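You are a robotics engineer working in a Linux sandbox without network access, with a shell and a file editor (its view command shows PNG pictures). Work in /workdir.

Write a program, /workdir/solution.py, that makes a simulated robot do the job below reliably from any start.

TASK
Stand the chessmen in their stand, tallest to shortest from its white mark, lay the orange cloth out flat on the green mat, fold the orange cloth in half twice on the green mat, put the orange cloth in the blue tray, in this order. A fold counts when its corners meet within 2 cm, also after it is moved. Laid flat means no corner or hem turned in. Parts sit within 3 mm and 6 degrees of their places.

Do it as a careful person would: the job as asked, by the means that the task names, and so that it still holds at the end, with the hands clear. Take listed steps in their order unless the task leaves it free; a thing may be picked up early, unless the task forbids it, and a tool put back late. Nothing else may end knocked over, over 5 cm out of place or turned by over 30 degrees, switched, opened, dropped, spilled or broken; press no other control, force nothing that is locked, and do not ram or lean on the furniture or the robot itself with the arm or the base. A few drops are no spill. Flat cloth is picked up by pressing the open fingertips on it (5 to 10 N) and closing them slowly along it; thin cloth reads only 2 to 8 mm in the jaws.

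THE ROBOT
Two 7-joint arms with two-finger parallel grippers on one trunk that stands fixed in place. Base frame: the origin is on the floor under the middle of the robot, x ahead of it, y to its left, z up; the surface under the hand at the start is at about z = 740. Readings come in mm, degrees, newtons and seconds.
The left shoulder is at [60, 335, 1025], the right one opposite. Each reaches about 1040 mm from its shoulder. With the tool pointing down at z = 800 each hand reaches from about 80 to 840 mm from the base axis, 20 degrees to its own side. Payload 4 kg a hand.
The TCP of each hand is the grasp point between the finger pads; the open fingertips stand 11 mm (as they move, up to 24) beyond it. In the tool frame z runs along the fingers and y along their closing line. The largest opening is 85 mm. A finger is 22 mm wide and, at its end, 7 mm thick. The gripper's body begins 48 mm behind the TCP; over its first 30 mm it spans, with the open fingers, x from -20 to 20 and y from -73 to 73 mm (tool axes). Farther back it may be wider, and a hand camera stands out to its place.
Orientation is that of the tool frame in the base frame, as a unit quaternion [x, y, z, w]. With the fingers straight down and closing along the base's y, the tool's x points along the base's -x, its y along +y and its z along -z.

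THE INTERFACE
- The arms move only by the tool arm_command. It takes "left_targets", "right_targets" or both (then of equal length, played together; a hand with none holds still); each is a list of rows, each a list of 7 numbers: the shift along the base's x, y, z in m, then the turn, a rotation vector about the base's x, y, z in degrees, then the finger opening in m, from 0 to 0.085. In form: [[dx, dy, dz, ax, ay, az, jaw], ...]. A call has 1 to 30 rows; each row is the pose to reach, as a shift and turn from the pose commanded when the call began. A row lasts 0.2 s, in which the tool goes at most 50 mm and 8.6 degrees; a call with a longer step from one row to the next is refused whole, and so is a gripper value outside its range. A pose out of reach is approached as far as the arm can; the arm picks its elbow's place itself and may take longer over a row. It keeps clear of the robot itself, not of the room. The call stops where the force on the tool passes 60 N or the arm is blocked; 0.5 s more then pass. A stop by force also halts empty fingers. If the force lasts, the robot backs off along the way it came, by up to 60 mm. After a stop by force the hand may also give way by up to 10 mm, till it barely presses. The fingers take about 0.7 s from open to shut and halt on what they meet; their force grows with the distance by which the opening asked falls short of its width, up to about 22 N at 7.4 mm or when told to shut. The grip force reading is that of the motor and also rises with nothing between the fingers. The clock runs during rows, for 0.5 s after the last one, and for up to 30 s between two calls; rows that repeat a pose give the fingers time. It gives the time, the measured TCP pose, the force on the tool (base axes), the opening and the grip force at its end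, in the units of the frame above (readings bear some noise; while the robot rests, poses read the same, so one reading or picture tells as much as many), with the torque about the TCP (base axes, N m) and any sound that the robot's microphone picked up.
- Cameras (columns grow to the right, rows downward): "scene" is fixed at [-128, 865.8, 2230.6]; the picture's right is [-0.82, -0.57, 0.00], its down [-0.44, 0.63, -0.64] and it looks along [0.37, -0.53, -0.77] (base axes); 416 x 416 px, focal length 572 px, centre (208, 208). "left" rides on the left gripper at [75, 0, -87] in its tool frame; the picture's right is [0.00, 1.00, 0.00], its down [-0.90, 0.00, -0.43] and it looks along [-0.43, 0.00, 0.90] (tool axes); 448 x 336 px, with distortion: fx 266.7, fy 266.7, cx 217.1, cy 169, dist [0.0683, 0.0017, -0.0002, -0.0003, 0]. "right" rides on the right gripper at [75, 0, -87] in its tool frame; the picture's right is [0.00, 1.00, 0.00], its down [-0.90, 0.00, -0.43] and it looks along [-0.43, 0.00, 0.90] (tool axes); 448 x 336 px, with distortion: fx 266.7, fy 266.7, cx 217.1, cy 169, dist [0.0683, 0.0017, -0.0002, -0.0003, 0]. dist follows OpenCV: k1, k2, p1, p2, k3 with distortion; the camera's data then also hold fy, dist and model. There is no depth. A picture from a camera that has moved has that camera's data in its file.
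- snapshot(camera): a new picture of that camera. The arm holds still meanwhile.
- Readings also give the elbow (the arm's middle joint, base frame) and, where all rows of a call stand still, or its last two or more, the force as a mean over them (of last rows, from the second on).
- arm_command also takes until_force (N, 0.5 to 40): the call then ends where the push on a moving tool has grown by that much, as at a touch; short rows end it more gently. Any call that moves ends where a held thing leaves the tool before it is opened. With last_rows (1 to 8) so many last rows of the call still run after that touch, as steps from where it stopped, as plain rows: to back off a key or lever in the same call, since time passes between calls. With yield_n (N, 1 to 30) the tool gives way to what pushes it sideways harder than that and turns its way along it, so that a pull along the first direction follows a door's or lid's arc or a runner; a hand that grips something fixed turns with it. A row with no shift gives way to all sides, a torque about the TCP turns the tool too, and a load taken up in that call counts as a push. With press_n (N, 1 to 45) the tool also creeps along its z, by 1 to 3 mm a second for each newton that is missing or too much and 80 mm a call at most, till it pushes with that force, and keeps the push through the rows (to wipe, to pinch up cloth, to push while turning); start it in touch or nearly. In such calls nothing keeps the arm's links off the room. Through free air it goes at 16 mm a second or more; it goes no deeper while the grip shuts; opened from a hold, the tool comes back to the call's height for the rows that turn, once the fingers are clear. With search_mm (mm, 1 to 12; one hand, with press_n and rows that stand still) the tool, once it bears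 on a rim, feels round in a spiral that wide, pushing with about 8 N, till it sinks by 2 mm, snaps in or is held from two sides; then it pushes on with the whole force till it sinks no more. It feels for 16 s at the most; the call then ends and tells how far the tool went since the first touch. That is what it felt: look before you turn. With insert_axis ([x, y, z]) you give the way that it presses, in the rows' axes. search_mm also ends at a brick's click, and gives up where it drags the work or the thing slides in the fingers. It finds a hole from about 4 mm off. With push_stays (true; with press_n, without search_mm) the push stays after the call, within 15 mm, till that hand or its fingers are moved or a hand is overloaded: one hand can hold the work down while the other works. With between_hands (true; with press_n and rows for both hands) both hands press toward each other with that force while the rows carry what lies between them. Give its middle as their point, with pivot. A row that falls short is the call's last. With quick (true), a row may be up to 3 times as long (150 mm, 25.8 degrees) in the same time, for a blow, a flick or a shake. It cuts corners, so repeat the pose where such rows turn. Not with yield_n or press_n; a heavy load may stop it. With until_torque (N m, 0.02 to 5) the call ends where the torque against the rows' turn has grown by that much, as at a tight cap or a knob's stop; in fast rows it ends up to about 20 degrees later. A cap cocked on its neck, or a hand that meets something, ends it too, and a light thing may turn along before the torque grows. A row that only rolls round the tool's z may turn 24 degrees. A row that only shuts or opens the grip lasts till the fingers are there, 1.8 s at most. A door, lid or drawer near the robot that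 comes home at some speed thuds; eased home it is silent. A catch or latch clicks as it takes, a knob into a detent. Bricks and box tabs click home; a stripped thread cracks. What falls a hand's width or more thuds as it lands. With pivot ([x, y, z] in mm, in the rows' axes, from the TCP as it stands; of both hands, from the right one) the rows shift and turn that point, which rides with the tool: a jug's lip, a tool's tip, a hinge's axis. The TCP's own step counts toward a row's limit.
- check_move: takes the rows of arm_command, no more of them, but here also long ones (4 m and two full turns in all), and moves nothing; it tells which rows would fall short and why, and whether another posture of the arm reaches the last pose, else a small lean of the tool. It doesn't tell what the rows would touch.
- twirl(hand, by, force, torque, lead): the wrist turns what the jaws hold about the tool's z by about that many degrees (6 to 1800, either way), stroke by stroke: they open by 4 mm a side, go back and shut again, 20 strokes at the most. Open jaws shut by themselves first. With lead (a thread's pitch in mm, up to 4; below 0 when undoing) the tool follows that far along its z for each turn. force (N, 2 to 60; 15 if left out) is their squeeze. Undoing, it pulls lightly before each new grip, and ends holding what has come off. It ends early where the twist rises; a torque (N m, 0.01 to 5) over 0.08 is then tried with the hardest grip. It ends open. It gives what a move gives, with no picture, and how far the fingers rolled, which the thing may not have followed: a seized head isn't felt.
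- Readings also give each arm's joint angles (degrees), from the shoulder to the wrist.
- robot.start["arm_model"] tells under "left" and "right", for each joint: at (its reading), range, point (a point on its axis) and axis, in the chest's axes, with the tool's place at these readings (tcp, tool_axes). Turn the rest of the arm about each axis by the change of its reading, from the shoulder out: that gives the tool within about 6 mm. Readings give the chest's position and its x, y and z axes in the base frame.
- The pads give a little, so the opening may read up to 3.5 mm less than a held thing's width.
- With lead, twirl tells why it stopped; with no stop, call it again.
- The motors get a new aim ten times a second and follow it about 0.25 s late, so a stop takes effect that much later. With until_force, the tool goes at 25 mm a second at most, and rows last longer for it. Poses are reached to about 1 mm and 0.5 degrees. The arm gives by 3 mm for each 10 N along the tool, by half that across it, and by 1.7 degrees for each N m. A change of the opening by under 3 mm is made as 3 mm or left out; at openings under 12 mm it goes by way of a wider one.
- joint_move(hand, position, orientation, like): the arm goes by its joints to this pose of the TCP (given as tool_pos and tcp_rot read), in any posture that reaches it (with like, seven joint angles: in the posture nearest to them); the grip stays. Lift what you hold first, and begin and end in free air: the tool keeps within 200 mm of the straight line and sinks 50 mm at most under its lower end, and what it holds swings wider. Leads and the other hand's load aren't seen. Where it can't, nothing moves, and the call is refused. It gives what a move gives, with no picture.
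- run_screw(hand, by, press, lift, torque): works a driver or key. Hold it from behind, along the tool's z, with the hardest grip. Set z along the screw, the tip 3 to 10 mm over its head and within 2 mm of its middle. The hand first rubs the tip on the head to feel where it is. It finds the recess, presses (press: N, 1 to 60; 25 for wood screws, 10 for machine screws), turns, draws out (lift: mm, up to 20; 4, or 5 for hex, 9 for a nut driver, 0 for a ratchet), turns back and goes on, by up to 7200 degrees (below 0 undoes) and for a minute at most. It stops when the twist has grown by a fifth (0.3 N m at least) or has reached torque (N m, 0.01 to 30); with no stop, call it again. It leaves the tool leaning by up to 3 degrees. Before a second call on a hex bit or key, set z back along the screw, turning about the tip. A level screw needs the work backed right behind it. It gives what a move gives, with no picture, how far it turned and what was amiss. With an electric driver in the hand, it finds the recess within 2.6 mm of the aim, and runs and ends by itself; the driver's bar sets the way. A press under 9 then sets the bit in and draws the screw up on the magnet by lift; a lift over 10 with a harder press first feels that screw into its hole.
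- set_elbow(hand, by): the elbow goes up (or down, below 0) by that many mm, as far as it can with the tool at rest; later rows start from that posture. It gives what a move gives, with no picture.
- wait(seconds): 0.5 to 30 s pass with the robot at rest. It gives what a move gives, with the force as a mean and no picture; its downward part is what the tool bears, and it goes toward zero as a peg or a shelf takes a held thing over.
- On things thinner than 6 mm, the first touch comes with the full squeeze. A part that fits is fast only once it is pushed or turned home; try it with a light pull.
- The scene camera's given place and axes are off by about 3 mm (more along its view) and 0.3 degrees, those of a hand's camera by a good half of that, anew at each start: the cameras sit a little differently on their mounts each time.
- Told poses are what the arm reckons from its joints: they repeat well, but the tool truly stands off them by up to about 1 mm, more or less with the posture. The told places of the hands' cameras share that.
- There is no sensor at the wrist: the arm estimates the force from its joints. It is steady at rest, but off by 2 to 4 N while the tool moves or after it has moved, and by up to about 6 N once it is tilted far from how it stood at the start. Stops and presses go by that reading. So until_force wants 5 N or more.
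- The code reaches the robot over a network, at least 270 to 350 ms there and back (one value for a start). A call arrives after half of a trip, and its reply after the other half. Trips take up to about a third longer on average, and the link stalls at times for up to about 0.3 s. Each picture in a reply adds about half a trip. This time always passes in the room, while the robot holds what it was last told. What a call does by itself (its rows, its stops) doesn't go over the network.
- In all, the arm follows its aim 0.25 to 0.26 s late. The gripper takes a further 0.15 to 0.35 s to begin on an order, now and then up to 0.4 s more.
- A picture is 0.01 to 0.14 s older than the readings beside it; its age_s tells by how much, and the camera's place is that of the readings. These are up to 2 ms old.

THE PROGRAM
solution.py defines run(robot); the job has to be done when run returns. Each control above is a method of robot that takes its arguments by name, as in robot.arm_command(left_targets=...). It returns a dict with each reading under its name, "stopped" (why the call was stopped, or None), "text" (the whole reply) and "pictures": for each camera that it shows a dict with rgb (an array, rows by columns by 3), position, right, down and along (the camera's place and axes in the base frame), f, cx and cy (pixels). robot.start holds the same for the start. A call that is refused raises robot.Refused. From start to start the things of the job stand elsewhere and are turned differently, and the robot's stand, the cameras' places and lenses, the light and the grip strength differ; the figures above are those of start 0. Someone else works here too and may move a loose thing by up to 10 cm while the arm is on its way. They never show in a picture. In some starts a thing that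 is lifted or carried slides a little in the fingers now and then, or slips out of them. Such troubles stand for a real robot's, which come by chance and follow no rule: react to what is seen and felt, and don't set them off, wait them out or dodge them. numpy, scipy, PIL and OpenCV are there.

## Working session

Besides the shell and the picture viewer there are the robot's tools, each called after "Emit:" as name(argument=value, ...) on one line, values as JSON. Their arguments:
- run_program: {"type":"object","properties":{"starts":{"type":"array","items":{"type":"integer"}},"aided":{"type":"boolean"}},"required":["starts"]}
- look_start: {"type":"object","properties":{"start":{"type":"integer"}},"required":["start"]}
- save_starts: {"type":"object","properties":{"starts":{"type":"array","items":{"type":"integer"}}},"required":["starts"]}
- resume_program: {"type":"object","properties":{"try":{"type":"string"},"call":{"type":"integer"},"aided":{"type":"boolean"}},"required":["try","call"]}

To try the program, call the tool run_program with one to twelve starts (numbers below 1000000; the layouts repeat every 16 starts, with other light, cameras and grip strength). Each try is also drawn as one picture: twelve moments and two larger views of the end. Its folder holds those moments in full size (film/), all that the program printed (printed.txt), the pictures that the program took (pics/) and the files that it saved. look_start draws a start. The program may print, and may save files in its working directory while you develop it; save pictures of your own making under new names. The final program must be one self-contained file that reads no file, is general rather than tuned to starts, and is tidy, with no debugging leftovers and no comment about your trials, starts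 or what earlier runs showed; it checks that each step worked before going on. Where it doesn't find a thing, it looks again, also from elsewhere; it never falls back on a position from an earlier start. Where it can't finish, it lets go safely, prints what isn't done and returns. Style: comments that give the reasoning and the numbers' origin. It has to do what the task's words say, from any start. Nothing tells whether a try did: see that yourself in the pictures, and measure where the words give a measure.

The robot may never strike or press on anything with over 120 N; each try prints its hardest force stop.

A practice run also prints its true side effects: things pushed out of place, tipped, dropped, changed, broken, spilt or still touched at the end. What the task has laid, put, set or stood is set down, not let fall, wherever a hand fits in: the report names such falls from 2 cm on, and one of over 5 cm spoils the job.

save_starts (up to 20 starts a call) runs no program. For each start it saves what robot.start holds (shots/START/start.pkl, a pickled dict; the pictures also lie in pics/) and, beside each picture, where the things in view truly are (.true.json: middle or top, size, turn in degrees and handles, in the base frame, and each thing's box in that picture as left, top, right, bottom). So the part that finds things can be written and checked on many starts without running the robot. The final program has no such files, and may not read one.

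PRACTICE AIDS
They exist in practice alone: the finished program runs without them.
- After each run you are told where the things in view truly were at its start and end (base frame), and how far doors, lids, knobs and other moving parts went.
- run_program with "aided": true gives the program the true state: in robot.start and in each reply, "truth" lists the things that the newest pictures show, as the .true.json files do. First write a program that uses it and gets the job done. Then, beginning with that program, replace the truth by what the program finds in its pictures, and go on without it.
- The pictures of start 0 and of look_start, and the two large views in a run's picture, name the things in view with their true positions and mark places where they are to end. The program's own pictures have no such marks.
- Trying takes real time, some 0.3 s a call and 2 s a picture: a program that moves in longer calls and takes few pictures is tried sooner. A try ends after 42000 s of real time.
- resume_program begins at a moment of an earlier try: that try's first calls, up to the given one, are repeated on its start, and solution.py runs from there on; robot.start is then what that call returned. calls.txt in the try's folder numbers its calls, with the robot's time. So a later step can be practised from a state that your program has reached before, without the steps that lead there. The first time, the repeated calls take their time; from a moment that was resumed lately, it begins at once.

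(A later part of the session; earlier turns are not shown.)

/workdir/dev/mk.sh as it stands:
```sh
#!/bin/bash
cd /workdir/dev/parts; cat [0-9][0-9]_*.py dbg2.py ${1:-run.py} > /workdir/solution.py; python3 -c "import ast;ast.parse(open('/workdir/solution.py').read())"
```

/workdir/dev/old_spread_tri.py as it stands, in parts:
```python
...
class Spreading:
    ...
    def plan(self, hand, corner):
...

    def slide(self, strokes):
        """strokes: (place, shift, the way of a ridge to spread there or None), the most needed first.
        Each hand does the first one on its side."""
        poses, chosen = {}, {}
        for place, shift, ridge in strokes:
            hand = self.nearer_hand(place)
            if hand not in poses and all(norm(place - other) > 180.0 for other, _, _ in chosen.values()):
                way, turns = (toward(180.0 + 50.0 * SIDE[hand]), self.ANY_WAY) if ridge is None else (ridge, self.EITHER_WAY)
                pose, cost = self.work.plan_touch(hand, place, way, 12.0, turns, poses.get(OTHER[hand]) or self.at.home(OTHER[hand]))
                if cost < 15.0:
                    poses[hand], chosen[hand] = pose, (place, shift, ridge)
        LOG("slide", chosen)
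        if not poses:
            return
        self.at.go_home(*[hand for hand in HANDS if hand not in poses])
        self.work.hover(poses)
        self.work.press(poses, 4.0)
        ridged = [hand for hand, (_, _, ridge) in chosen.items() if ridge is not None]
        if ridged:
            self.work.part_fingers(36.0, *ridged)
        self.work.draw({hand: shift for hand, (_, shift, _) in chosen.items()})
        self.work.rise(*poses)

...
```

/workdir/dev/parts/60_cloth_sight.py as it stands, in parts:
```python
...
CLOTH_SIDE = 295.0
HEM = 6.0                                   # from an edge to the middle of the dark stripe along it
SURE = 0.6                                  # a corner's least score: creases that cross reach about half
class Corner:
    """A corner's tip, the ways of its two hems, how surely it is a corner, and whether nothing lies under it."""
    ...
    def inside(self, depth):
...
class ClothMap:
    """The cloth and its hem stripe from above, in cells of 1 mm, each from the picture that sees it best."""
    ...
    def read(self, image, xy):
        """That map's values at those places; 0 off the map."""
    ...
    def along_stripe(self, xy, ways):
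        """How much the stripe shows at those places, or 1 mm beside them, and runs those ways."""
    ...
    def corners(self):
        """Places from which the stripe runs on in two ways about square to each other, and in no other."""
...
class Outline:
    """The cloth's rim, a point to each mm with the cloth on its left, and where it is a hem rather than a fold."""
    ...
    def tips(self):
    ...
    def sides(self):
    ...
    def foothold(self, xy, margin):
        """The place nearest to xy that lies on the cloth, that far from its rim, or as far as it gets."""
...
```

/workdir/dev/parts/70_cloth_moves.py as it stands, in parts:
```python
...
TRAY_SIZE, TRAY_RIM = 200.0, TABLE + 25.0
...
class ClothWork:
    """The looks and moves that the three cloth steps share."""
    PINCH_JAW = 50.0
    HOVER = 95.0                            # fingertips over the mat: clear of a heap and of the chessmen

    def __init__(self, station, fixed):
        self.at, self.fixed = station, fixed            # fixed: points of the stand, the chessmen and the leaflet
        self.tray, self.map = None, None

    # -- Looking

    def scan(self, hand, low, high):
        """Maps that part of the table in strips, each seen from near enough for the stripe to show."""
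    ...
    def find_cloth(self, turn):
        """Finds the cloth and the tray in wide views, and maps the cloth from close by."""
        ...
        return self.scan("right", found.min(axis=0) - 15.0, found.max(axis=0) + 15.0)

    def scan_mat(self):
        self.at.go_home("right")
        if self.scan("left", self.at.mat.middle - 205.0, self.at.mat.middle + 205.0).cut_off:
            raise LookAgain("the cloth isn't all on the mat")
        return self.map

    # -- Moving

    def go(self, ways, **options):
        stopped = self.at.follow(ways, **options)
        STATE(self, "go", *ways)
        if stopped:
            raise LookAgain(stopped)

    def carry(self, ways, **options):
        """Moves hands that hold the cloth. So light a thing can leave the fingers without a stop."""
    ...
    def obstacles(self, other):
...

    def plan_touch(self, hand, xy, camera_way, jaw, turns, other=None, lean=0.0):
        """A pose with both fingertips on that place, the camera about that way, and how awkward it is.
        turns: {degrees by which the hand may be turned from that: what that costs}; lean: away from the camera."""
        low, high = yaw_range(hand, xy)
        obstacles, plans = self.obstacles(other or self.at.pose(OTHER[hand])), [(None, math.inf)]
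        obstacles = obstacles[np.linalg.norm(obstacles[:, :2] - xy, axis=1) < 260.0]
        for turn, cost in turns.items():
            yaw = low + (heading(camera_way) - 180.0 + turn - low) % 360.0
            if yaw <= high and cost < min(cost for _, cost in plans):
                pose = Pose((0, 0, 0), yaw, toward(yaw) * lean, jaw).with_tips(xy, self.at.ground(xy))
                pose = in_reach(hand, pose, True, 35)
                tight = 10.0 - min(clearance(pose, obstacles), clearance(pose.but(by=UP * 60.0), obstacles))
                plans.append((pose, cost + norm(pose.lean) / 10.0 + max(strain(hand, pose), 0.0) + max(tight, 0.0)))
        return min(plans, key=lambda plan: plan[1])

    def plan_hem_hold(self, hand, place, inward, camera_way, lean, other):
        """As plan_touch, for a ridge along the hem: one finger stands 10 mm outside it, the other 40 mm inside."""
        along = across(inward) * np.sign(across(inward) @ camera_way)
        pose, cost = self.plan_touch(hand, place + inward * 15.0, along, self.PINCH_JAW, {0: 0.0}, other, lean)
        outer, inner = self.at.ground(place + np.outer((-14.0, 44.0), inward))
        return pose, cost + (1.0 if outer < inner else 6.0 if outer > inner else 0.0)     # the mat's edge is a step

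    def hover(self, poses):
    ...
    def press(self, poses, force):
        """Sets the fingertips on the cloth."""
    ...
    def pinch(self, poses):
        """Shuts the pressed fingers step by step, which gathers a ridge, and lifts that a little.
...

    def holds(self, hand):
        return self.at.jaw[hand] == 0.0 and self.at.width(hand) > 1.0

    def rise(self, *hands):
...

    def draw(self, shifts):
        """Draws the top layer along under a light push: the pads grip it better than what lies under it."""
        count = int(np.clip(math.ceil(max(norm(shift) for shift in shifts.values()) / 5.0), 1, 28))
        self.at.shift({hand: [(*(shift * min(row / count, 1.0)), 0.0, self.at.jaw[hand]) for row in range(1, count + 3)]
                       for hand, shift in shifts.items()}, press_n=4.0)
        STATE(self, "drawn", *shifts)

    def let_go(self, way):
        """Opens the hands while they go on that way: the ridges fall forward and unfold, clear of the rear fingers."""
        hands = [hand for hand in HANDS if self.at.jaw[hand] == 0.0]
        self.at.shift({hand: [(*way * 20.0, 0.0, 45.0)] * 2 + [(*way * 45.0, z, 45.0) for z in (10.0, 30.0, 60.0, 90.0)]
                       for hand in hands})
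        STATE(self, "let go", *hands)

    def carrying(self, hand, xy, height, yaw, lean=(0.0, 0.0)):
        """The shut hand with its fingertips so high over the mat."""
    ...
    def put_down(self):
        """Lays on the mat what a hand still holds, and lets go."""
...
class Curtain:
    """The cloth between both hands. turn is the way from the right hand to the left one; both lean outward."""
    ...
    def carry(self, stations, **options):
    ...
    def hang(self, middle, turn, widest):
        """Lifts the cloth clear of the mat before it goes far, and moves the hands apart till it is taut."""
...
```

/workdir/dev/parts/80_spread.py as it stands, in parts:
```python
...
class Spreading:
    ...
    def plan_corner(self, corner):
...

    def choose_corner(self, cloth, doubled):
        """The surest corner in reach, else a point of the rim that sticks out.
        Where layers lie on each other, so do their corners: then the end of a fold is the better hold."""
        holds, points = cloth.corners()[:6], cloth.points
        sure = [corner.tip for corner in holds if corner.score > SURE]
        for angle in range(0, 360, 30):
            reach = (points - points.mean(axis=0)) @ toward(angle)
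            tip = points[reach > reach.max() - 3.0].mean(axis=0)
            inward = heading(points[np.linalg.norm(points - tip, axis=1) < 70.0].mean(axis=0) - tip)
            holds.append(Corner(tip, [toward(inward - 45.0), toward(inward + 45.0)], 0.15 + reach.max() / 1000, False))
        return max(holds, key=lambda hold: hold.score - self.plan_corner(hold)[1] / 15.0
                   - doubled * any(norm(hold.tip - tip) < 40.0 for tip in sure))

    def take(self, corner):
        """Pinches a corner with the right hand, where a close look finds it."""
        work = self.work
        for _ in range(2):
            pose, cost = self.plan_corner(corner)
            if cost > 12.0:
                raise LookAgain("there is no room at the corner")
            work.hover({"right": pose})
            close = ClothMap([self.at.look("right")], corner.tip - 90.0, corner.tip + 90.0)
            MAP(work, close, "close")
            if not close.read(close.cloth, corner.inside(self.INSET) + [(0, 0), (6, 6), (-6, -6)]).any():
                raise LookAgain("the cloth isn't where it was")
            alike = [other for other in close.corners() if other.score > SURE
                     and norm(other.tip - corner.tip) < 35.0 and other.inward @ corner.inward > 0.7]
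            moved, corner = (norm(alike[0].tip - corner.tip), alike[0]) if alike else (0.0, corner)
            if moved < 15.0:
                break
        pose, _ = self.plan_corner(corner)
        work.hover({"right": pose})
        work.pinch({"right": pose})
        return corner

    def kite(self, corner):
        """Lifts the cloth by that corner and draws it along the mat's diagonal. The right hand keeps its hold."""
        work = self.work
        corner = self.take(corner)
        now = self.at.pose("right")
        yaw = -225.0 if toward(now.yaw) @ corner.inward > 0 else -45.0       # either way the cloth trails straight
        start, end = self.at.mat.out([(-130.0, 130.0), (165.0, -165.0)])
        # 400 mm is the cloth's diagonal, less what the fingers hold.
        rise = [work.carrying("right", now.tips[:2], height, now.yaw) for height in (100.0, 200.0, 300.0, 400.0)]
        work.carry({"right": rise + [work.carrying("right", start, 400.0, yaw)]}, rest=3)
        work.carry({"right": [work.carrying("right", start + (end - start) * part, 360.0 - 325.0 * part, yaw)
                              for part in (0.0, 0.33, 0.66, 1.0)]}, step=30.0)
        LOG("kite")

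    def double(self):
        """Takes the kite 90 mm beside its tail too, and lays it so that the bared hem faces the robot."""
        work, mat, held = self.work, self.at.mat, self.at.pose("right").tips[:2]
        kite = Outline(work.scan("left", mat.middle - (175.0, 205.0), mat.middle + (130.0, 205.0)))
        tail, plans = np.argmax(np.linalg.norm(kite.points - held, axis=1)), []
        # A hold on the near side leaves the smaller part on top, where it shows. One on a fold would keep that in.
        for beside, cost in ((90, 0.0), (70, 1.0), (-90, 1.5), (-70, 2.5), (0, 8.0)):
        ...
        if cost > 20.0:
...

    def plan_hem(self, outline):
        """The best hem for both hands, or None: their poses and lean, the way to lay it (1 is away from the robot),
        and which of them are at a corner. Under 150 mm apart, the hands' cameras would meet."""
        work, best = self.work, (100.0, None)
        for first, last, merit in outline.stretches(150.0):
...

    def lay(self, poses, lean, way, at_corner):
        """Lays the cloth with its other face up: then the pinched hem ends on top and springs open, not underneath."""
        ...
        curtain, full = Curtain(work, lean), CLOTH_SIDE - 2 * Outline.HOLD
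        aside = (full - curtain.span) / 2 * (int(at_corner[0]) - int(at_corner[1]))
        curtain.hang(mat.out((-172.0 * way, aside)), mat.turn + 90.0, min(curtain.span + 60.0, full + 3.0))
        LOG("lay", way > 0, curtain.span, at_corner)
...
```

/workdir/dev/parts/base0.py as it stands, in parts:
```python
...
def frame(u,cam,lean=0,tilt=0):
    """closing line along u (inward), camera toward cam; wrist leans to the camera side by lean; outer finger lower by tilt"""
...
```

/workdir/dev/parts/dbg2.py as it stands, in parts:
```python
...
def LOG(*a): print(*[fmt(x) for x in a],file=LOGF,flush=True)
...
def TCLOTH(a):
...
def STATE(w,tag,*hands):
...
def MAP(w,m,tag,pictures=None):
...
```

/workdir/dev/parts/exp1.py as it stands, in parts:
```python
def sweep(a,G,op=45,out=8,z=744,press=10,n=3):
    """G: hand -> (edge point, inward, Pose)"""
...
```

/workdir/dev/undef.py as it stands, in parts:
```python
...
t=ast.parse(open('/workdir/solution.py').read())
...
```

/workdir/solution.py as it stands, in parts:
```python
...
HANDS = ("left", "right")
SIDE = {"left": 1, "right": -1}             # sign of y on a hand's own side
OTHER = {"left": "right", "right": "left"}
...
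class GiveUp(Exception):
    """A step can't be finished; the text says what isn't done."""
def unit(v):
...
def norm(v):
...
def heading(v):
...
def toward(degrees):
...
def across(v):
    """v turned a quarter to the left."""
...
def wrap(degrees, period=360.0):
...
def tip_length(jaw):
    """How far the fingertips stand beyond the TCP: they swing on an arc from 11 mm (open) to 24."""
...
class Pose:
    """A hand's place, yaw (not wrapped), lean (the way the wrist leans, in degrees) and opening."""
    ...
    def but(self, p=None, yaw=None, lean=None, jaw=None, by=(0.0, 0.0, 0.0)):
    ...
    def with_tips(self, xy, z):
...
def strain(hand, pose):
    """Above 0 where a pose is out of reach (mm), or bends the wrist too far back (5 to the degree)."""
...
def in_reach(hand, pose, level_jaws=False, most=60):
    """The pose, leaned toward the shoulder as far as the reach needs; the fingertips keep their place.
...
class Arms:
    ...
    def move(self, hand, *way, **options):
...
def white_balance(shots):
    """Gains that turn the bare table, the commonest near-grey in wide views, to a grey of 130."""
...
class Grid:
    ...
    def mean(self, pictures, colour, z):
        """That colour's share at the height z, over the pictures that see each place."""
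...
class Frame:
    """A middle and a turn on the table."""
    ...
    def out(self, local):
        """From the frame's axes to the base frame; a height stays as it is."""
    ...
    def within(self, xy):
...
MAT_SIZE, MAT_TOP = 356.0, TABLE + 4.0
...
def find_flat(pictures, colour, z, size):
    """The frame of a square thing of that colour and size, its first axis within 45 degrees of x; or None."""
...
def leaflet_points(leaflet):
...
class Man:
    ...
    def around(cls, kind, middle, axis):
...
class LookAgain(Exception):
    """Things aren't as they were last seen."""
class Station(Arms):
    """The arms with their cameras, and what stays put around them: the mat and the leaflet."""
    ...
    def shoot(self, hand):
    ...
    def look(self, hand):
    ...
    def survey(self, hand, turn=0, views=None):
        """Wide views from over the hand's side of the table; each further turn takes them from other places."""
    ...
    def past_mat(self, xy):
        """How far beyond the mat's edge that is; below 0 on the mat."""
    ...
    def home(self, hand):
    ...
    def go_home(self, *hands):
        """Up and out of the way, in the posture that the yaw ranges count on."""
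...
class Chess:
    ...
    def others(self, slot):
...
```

```bash
cd /workdir && grep -n "^def sweep" -A14 runs/023_start0/solution.py | cut -c1-200; python3 - <<'EOF'
p='dev/parts/70_cloth_moves.py'; s=open(p).read()
a=s.index('    def scan_mat'); b=s.index('    # -- Moving')
s=s[:a]+'''    def scan_mat(self, farthest=205.0):
        """Maps the mat, up to so far beyond its middle. The hand on its side reaches farthest over it."""
        middle = self.at.mat.middle
        hand = "left" if middle[1] > 0 else "right"
        self.at.go_home(OTHER[hand])
        if self.scan(hand, middle - 205.0, middle + (farthest, 205.0)).cut_off:
            raise LookAgain("the cloth isn't all on the mat")
        return self.map

'''+s[b:]
s=s.replace('''turns, other=None, lean=0.0):''','''turns, other=None, lean=(0.0, 0.0)):''').replace('''what that costs}; lean: away from the camera."""''','''what that costs}."""''')
s=s.replace("yaw, toward(yaw) * lean, jaw)","yaw, lean, jaw)")
s=s.replace("{0: 0.0}, other, lean)","{0: 0.0}, other, -along * lean)")
s=s.replace('''    def holds(self''','''    def sweep(self, poses, inward):
        """Pinches all layers at an edge: the inner finger stays put while the outer one sweeps them up against it."""
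        self.press(poses, 10.0)
        self.at.shift({hand: [(*inward * (pose.jaw - jaw) / 2, tip_length(jaw) - tip_length(pose.jaw), jaw)
                              for jaw in (30.0, 15.0) + (0.0,) * 5] for hand, pose in poses.items()})
        STATE(self, "swept", *poses)
        if not all(self.holds(hand) for hand in poses):
            raise LookAgain("the fingers took no cloth")

    def holds(self''')
s=s.replace('''    def draw(self, shifts):
        """Draws the top layer along under a light push: the pads grip it better than what lies under it."""
        count = int(np.clip(math.ceil(max(norm(shift) for shift in shifts.values()) / 5.0), 1, 28))
        self.at.shift({hand: [(*(shift * min(row / count, 1.0)), 0.0, self.at.jaw[hand]) for row in range(1, count + 3)]
                       for hand, shift in shifts.items()}, press_n=4.0)
        STATE(self, "drawn", *shifts)
''','''    def slide(self, strokes):
        """strokes: {hand: (place, shift)}. Presses the top layer down there and draws it along: the pads grip it
        better than what lies under it. The hands turn as little as there is room for."""
        poses = {}
        for hand, (place, _) in strokes.items():
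            pose, cost = self.plan_touch(hand, place, toward(self.at.pose(hand).yaw + 180.0), 14.0, self.ANY_WAY,
                                         poses.get(OTHER[hand], self.at.home(OTHER[hand]) if len(strokes) > 1 else None))
            if cost > 15.0:
                raise LookAgain("there is no room for the hand")
            poses[hand] = pose
        LOG("slide", strokes)
        self.hover(poses)
        self.press(poses, 4.0)
        count = max(math.ceil(max(norm(shift) for _, shift in strokes.values()) / 5.0), 1)
        self.at.shift({hand: [(*shift * min(row / count, 1.0), 0.0, 14.0) for row in range(1, count + 3)]
                       for hand, (_, shift) in strokes.items()}, press_n=4.0)
        STATE(self, "drawn", *poses)
        self.rise(*poses)
''')
s=s.replace('''    HOVER = 95.0 ''','''    ANY_WAY = {turn: abs(turn) / 90.0 for turn in range(-165, 181, 15)}
    HOVER = 95.0 ''')
s=s.replace('''    def let_go(self, way):''','''    def let_go(self, way, on=45.0):''').replace("[(*way * 45.0, z, 45.0)","[(*way * on, z, 45.0)")
open(p,'w').write(s)

p='dev/parts/80_spread.py'; s=open(p).read()
a=s.index('    def choose_corner'); b=s.index('    def take(')
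s=s[:a]+'''    def choose_corner(self, cloth):
        """The surest corner in reach, else a point of the rim that sticks out."""
        holds, points = cloth.corners()[:6], cloth.points
        for angle in range(0, 360, 30):
            reach = (points - points.mean(axis=0)) @ toward(angle)
            tip = points[reach > reach.max() - 3.0].mean(axis=0)
            inward = heading(points[np.linalg.norm(points - tip, axis=1) < 70.0].mean(axis=0) - tip)
            holds.append(Corner(tip, [toward(inward - 45.0), toward(inward + 45.0)], 0.15 + reach.max() / 1000, False))
        return max(holds, key=lambda hold: hold.score - self.plan_corner(hold)[1] / 15.0)

    def part_layers(self, corner):
        """A pinch takes all the corners that lie on each other. So the top one is first drawn off the others."""
        shift = -corner.inward * 55.0
        if not self.work.is_free(corner.tip + shift):
            return corner
        self.work.slide({"right": (corner.inside(28.0), shift)})
        return Corner(corner.tip + shift, corner.hems, corner.score, True)

'''+s[b:]
s=s.replace('''            moved, corner = (norm(alike[0].tip''','''            alike.sort(key=lambda other: norm(other.tip - corner.tip))
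            moved, corner = (norm(alike[0].tip''')
s=s.replace('''diagonal. The right hand keeps its hold."""
        work = self.work
''','''diagonal. Gives the outline of the kite,
        which the right hand still holds."""
        work, mat = self.work, self.at.mat
''').replace("start, end = self.at.mat.out([(-130","start, end = mat.out([(-130")
s=s.replace('''        LOG("kite")
''','''        LOG("kite")
        return Outline(work.scan("left", mat.middle - (175.0, 205.0), mat.middle + (130.0, 205.0)))
''')
a=s.index('    def double('); b=s.index('    def plan_hem(')
s=s[:a]+'''    def open_up(self, cloth, layered):
        """The first two lays. A short kite wasn't held by a corner, but its tail is one: it gets a second go."""
        self.at.go_home("left")
        corner = self.choose_corner(cloth)
        kite = self.kite(self.part_layers(corner) if layered else corner)
        held = self.at.pose("right").tips[:2]
        if kite.corners and np.linalg.norm(kite.points - held, axis=1).max() < 290.0:
            self.at.go_home("left")
            self.work.let_go(np.zeros(2))
            kite = self.kite(max(kite.corners, key=lambda corner: norm(corner.tip - held)))
        self.double(kite)

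    def double(self, kite):
        """Takes the kite's hem up to 135 mm from its tail too, and lays it so that the bared hem faces the robot."""
        work, mat, held = self.work, self.at.mat, self.at.pose("right").tips[:2]
        tail, plans = np.argmax(np.linalg.norm(kite.points - held, axis=1)), []
        # A hold on the near side leaves the smaller part on top, where it shows.
        for side, cost in ((1, 0.0), (-1, 1.5)):
            shown = kite.hem[(tail + side * np.arange(135)) % len(kite.hem)].sum()
            place = kite.points[(tail + side * max(shown, 100)) % len(kite.hem)]
            way = unit(held - place)
            pose, awkward = work.plan_touch("left", kite.foothold(place + way * self.INSET, 22.0), way, work.PINCH_JAW,
                                            self.ASKEW)
            plans.append((cost + awkward + (135 - shown) / 20.0, pose))
        cost, pose = min(plans, key=lambda plan: plan[0])
        LOG("double", [plan[0] for plan in plans])
        if cost > 20.0:
            raise LookAgain("there is no room beside the right hand")
        work.hover({"left": pose})
        work.pinch({"left": pose})
        # Turned by 25 degrees, the doubled cloth keeps off the tray and the stand. It hangs about 220 mm deep.
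        lane, curtain = Frame(mat.out((55.0, -25.0)), mat.turn + 25.0), Curtain(work, 8.0)
        curtain.hang(lane.out((-190.0, 0.0)), lane.turn + 90.0, 320.0)
        curtain.carry([(lane.out((x, 0.0)), height, lane.turn + 90.0) for x, height in
                       ((-240.0, 270.0), (-235.0, 245.0), (-165.0, 180.0), (-80.0, 100.0), (-20.0, 30.0), (0.0, 8.0))],
                      step=30.0, rest=1)
        work.let_go(toward(lane.turn), 30.0)

'''+s[b:]
s=s.replace("work, best = self.work, (100.0, None)","work, best = self.work, (170.0, None)")
a=s.index('        curtain.hang(mat.out((-172.0'); 
s=s[:a]+'''        curtain.hang(lane.out((-180.0, aside * way)), mat.turn + 90.0, min(curtain.span + 60.0, full + 3.0))
        LOG("lay", way > 0, curtain.span, at_corner)
        # 250 to 270 mm hang below the fingers. The lower hem brushes the mat first, which turns it back, not under.
        curtain.carry([(lane.out((x, aside * way)), height, mat.turn + 90.0) for x, height in
                       ((-180.0, 280.0), (-100.0, 215.0), (-6.0, 135.0), (78.0, 35.0), (100.0, 6.0))], step=30.0, rest=1)
        work.let_go(toward(lane.turn))

    def is_flat(self, outline, slack=0.0):
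        """Every side has its full length and shows its stripe all along, and the mat shows all around."""
        return (len(outline.corners) == 4 and (~outline.hem).sum() <= 3 * slack and outline.cloth.openness > 0.955 - slack / 400
                and outline.sides.min() > CLOTH_SIDE - 7.0 - slack and self.at.past_mat(outline.points).max() < -8.0)

    def smooth(self, outline):
        """Corners that were pinched stay curled up: presses them down, drawing them outward a little."""
        for pair in (outline.corners[1:3], outline.corners[::3]):
            self.work.slide({hand: (corner.inside(24.0), -corner.inward * 5.0) for hand, corner in zip(HANDS, pair)})

    def run(self):
        """Gives the flat cloth's outline."""
        cloth, smoothed, poor_lays = None, False, 0
        for turn in range(20):
            try:
                cloth = cloth or self.work.find_cloth(turn)
                outline = Outline(cloth)
                LOG("OUTLINE", cloth.openness, outline.corners and outline.sides, (~outline.hem).sum())
                if smoothed and self.is_flat(outline):
                    return outline
                # Hem lays that leave the cloth half shut have held two layers.
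                poor_lays *= cloth.openness < 0.6
                smoothed = not smoothed and self.is_flat(outline, 10.0)
                hem = not smoothed and poor_lays < 2 and self.plan_hem(outline)
                if smoothed:
                    self.smooth(outline)
                elif hem:
                    poor_lays += 1
                    self.lay(*hem)
                else:
                    layered, poor_lays = poor_lays >= 2, 0
                    self.open_up(cloth, layered)
                cloth = self.work.scan_mat()
            except LookAgain as why:
                LOG("LOOK AGAIN", why)
                self.work.put_down()
                cloth = None
        raise GiveUp("the cloth doesn't lie flat on the mat")
'''
s=s.replace('''        aside = (full''','''        # A little to the near right of the mat's middle, the folds have more room beside the leaflet and the stand.
        lane = Frame(mat.out((-7.0, -7.0)), mat.turn + 90.0 - 90.0 * way)
        aside = (full''')
open(p,'w').write(s)

p='dev/parts/70_cloth_moves.py'; s=open(p).read()
s=s.replace('''    def plan_touch(''','''    def is_free(self, xy):
        """Whether the table is known to be bare around that place."""
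        points = self.obstacles(self.at.home("left"))
        return self.at.mat.within(xy)[0] > -MAT_SIZE / 2 - 20.0 and np.linalg.norm(points[:, :2] - xy, axis=1).min() > 35.0

    def plan_touch(''')
open(p,'w').write(s)

p='dev/parts/60_cloth_sight.py'; s=open(p).read()
s+='''

class Layers:
    """A folded cloth from above. Its frame is that of the rectangle round it, the first axis nearest to turn."""

    def __init__(self, cloth, turn):
        middle, _, angle = cv2.minAreaRect(np.float32(cloth.points))
        self.cloth, self.frame = cloth, Frame(middle, turn + wrap(angle - turn, 90.0))
        self.half = np.ptp(self.frame.within(cloth.points), axis=0) / 2

    def side(self, way, end):
        """How far out that way the outermost layer reaches near that end of the side, and the top layer's hem
        (nan if no stripe shows). The stripes of lower layers can only show outside the top one's."""
        way, end = np.array(way, float), np.array(end, float)
        outs, alongs = self.half @ abs(way) + np.arange(-45.0, 4.0), self.half @ abs(end) - np.arange(18.0, 46.0, 2.0)
        places = self.frame.out(outs[:, None, None] * way + alongs[:, None] * end)
        outer = outs[0] - 0.5 + np.median(self.cloth.read(self.cloth.cloth, places).sum(axis=0))
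        striped = self.cloth.along_stripe(places, self.frame.out(end) - self.frame.middle).mean(axis=1) > 0.45
        return outer, outs[np.argmax(striped)] + HEM + 2.0 if striped.any() else math.nan

    def corner(self, x, y, top=False):
        """The corner that way (each 1 or -1) of the outline, or of the top layer."""
        return self.frame.out((x * self.side((x, 0), (0, y))[top], y * self.side((0, y), (x, 0))[top]))
'''
open(p,'w').write(s)
EOF
cat > dev/parts/85_fold.py <<'EOF'


# ---- Steps 3 and 4: the folds, and the way into the tray

class Folding:
    """Folds the far hem onto the near one, then the right edge onto the left one. The last crease so faces the tray,
    and the packet is drawn into it by that crease: hanging, its layers would shift."""
    SWEEP_JAW, SWEPT = 45.0, 37.0           # the outer finger stands 8 mm outside an edge, so this much is gathered

    def __init__(self, work):
        self.work, self.at = work, work.at

    def arc(self, poses, starts, ends, stations):
        """Carries along the line from start to end; stations: (part of the way, height of the fingertips)."""
        self.work.carry({hand: [in_reach(hand, pose.but(jaw=0.0).with_tips(
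            starts[hand] + (ends[hand] - starts[hand]) * part, MAT_TOP + height)) for part, height in stations]
            for hand, pose in poses.items()}, step=25.0, rest=1)

    def once(self, flat):
        work, poses = self.work, {}
        far, near = dict(zip(HANDS, flat.tips[::3])), dict(zip(HANDS, flat.tips[1:3]))
        way = unit(sum(near.values()) - sum(far.values()))
        for hand in HANDS:
            along = unit(far[OTHER[hand]] - far[hand])
            poses[hand], cost = work.plan_hem_hold(hand, far[hand] + along * Outline.HOLD, way, along, 0.0,
                                                   self.at.home(OTHER[hand]))
            LOG("fold", hand, cost)
        work.hover(poses)
        work.pinch(poses)
        starts = {hand: self.at.pose(hand).tips[:2] for hand in HANDS}
        self.arc(poses, starts, {hand: starts[hand] + way * 210.0 for hand in HANDS}, ((0.05, 30.0), (0.4, 115.0), (0.55, 115.0)))
        for hand in HANDS:
            close = ClothMap([self.at.look(hand)], near[hand] - 70.0, near[hand] + 70.0)
            MAP(work, close, "close")
            found = [corner.tip for corner in close.corners() if corner.score > SURE and corner.inward @ way < -0.4]
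            LOG("near", hand, near[hand], found)
            near[hand] = found[0] if found else near[hand] - way * 23.0
        ends = {hand: near[hand] + unit(near[OTHER[hand]] - near[hand]) * (Outline.HOLD - 1.5) - way * 48.0 for hand in HANDS}
        self.arc(poses, starts, ends, ((0.65, 110.0), (0.93, 28.0), (1.0, 7.0)))
        work.let_go(way)
        self.at.shoot("left"); LOG("FOLD1", near, TC(self.at))  # DEBUG
        work.slide({hand: (near[hand] + unit(near[OTHER[hand]] - near[hand]) * 17.0 - way * 20.0, np.zeros(2)) for hand in HANDS})
        return Layers(work.scan_mat(70.0), self.at.mat.turn)

    def plan_sweep(self, hand, place, inward, camera_way, tilt, lean, other):
        """The outer finger stands lower by the tilt, on the mat beside the layers; the hand leans toward its camera."""
        return self.work.plan_touch(hand, place + inward * (self.SWEPT - self.SWEEP_JAW / 2), camera_way, self.SWEEP_JAW,
                                    {0: 0.0}, other, camera_way * lean - inward * tilt)

    def twice(self, half):
        work, plans = self.work, []
        u = toward(half.frame.turn)
        way = across(u)
        holds = [half.corner(-1, -1) + u * 22.0, half.corner(1, -1) - u * 22.0]
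        goals = [half.corner(-1, 1) + u * 22.0 - way * 51.0, half.corner(1, 1) - u * 22.0 - way * 51.0]
        for hands in (HANDS, HANDS[::-1]):
            poses, cost = {}, 0.0
            for hand, hold, goal, camera_way, lean in zip(hands, holds, goals, (-u, u), (0.0, 12.0)):
                poses[hand], awkward = self.plan_sweep(hand, hold, way, camera_way, 2.5, lean, poses.get(hands[0], self.at.home(hands[1])))
                cost += awkward + (poses[hand] is not None and max(strain(hand, poses[hand].with_tips(goal, MAT_TOP + 60.0)) + 50.0, 0.0) / 10.0)
            plans.append((cost, poses, dict(zip(hands, holds)), dict(zip(hands, goals))))
        LOG("fold 2", [plan[0] for plan in plans])
        cost, poses, holds, goals = min(plans, key=lambda plan: plan[0])
        # The hands turn while they are still apart, each on its own side.
        self.at.go_home(*HANDS)
        work.go({hand: [in_reach(hand, pose.but(by=(0.0, 150.0 * SIDE[hand], 170.0)))] for hand, pose in poses.items()})
        work.hover(poses)
        work.sweep(poses, way)
        self.arc(poses, {hand: hold + way * self.SWEPT for hand, hold in holds.items()}, goals,
                 ((0.05, 22.0), (0.4, 106.0), (0.6, 106.0), (0.93, 31.0), (1.0, 10.0)))
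        self.at.shoot("left"); LOG("OVER2", TC(self.at))  # DEBUG
        work.let_go(way, 35.0)
        self.at.shoot("left"); LOG("FOLD2", TC(self.at))  # DEBUG
        work.go({hand: [in_reach(hand, self.at.pose(hand).but(by=(0.0, 120.0 * SIDE[hand], 80.0)))] for hand in HANDS})
        self.at.go_home("left")
        work.slide({"right": (half.corner(-1, 1) + (u - way) * 18.0, np.zeros(2))})
        return Layers(work.scan("right", half.frame.out((0.0, 73.0)) - 75.0, half.frame.out((0.0, 73.0)) + 75.0), self.at.mat.turn)

    def pack(self, packet):
        work = self.work
        views = [(*work.tray.middle + (x, 0.0), 0.0) for x in (-40.0,)]
        work.tray = tray = find_flat(self.at.survey("right", 0, views), blue, TRAY_RIM - 5.0, TRAY_SIZE)
        LOG("tray", tray.middle, tray.turn)
        inward = across(toward(packet.frame.turn))
        crease = (packet.corner(-1, -1) + packet.corner(1, -1)) / 2
        pose, cost = self.plan_sweep("right", crease, inward, across(inward), 3.5, 0.0, None)
        work.hover({"right": pose})
        work.sweep({"right": pose}, inward)
        self.at.shoot("right"); LOG("SWEPT3", TC(self.at))  # DEBUG
        start, turn = crease + inward * self.SWEPT, pose.yaw + wrap(tray.turn - packet.frame.turn, 90.0)
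        way = [work.carrying("right", start - inward * along, height, pose.yaw) for along, height in ((5.0, 15.0), (35.0, 45.0))]
        way += [work.carrying("right", tray.out((0.0, y)), height, turn) for y, height in ((170.0, 46.0), (50.0, 46.0))]
        work.carry({"right": way}, step=20.0)
        self.at.shoot("right"); LOG("OVER3", TC(self.at))  # DEBUG
        work.carry({"right": [work.carrying("right", tray.out((0.0, y)), height, turn) for y, height in ((0.0, 31.0), (-30.0, 12.0), (-38.0, 6.0))]}, step=15.0)
        self.at.shoot("right"); LOG("DOWN3", TC(self.at))  # DEBUG
        work.let_go(-across(toward(tray.turn)) * 0.9, 20.0)
        return Layers(work.scan("right", tray.middle - (75.0, 100.0), tray.middle + (75.0, 100.0)), tray.turn)
EOF
cat >> dev/parts/dbg2.py <<'EOF'
def TC(a):
    c=TCLOTH(a)
    if not c: return None
    T=np.array(c['own_corners']); D=np.linalg.norm(T[:,None,:2]-T[None,:,:2],axis=-1)
    return (T.round().astype(int),'top',c['top_z'],'max',D.max(),'pairs',np.sort(D,1)[:,1].max())
def setup(robot):
    at=Station(robot); at.gains={h:np.array([1.15,1.2,1.25]) for h in HANDS}
    at.go_home('right')
    p=at.pose('left'); at.move('left',in_reach('left',Pose((430,0,1040),0)))
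    shot=at.shoot('left'); mat=[t for t in at.read['truth'] if 'green mat' in t['name']][0]['top'][:2]
    at.gains={h:white_balance([shot]) for h in HANDS}
    at.mat=Frame(mat,0.0); at.leaflet=Frame((mat[0]+178,mat[1]+300),0.0)
    w=ClothWork(at,leaflet_points(at.leaflet)); w.tray=Frame((mat[0]-60,mat[1]-340),0.0); return at,w
def SIDES(l):
    LOG('LAYERS',l.frame.middle,l.frame.turn,l.half*2,[(w,e,np.array(l.side(w,e))) for w in((-1,0),(0,1),(0,-1),(1,0)) for e in ((w[1],w[0]),(-w[1],-w[0]))])
EOF
cat > dev/parts/e5.py <<'EOF'
def run(robot):
    at,w=setup(robot); f=Folding(w)
    h=f.once(Outline(w.scan_mat())); SIDES(h)
    p=f.twice(h); SIDES(p)
    SIDES(f.pack(p))
EOF
bash dev/mk.sh e5.py; python3 dev/undef.py
```

```text
217:def sweep(a,G,op=45,out=8,z=744,press=10,n=3):
218-    """G: hand -> (edge point, inward, Pose)"""
219-    a.follow({h:[P.but(jaw=op).with_tips(e+u*(op/2-out),z+60)] for h,(e,u,P) in G.items()}); show(a,'above',*G)
220-    a.follow({h:[P.but(jaw=op).with_tips(e+u*(op/2-out),z+2)] for h,(e,u,P) in G.items()},step=20)
221-    a.shift({h:[(0,0,0,op)]*3 for h in G},press_n=press); show(a,'touch',*G)
222-    js=list(np.linspace(op,0,n+1)[1:])+[0,0,0,0]
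223-    a.shift({h:[(*(u*(op-j)/2),tip_length(j)-tip_length(op),j) for j in js] for h,(e,u,P) in G.items()}); show(a,'closed',*G)
224-    return {h:a.pose(h).tips[:2] for h in G}
225-def run(robot):
226-    a=Arms(robot); snap(a,'right'); show(a,'start')
227-    u=np.array([0,-1.])
228-    a.move('right',Pose((447,-100,900),0,jaw=45))
229-    G={'right':(np.array([447,-85.]),u,Pose((0,0,0),0,-u*3.5))}
230-    Q=sweep(a,G,op=45)['right']; snap(a,'right')
231-    P=Pose((0,0,0),0,jaw=0)
```

Emit:
resume_program(try="035_start2", call=126, aided=true)

```text
start 2: the program ran to its end; ended at 398 s after 66 calls; force stops 0; side effects: none; picture: runs/039_start2/film.png
truly, at the start (base frame, mm): walnut display stand middle [564.0, 392.0, 750.0], turned -107.0 degrees; brass king middle [429.0, 331.0, 780.0], turned -112.0 degrees; brass queen middle [379.0, 227.0, 775.0], turned -27.0 degrees; brass bishop middle [470.0, 264.0, 770.0], turned 26.0 degrees; brass rook middle [381.0, 334.0, 765.0], turned -32.0 degrees; brass pawn middle [333.0, 231.0, 761.0], turned 56.0 degrees; brass pawn middle [425.0, 479.0, 761.0], turned -101.0 degrees; orange cloth middle [726.0, -320.0, 758.0], its own corners [[649.0, -272.0, 743.0], [640.0, -360.0, 753.0], [825.0, -323.0, 743.0], [736.0, -219.0, 743.0]], 32% lying open; green mat top [512.0, 20.0, 744.0], turned 90.0 degrees; blue tray top [431.0, -339.0, 744.0], turned 94.0 degrees; blue tray middle [431.0, -339.0, 752.0], turned -86.0 degrees; chessmen leaflet middle [786.0, 320.0, 873.0], turned -90.0 degrees
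truly, at the end (base frame, mm): walnut display stand middle [564.0, 392.0, 750.0], turned -107.0 degrees; brass king middle [429.0, 331.0, 780.0], turned -112.0 degrees; brass queen middle [379.0, 227.0, 775.0], turned -27.0 degrees; brass bishop middle [470.0, 264.0, 770.0], turned 26.0 degrees; brass rook middle [381.0, 334.0, 765.0], turned -32.0 degrees; brass pawn middle [333.0, 231.0, 761.0], turned 56.0 degrees; brass pawn middle [425.0, 479.0, 761.0], turned -101.0 degrees; orange cloth middle [444.0, -352.0, 751.0], its own corners [[378.0, -262.0, 747.0], [395.0, -256.0, 745.0], [440.0, -432.0, 745.0], [377.0, -325.0, 757.0]], 27% lying open; green mat top [512.0, 20.0, 744.0], turned 90.0 degrees; blue tray top [431.0, -339.0, 744.0], turned 94.0 degrees; blue tray middle [431.0, -339.0, 752.0], turned -86.0 degrees
```

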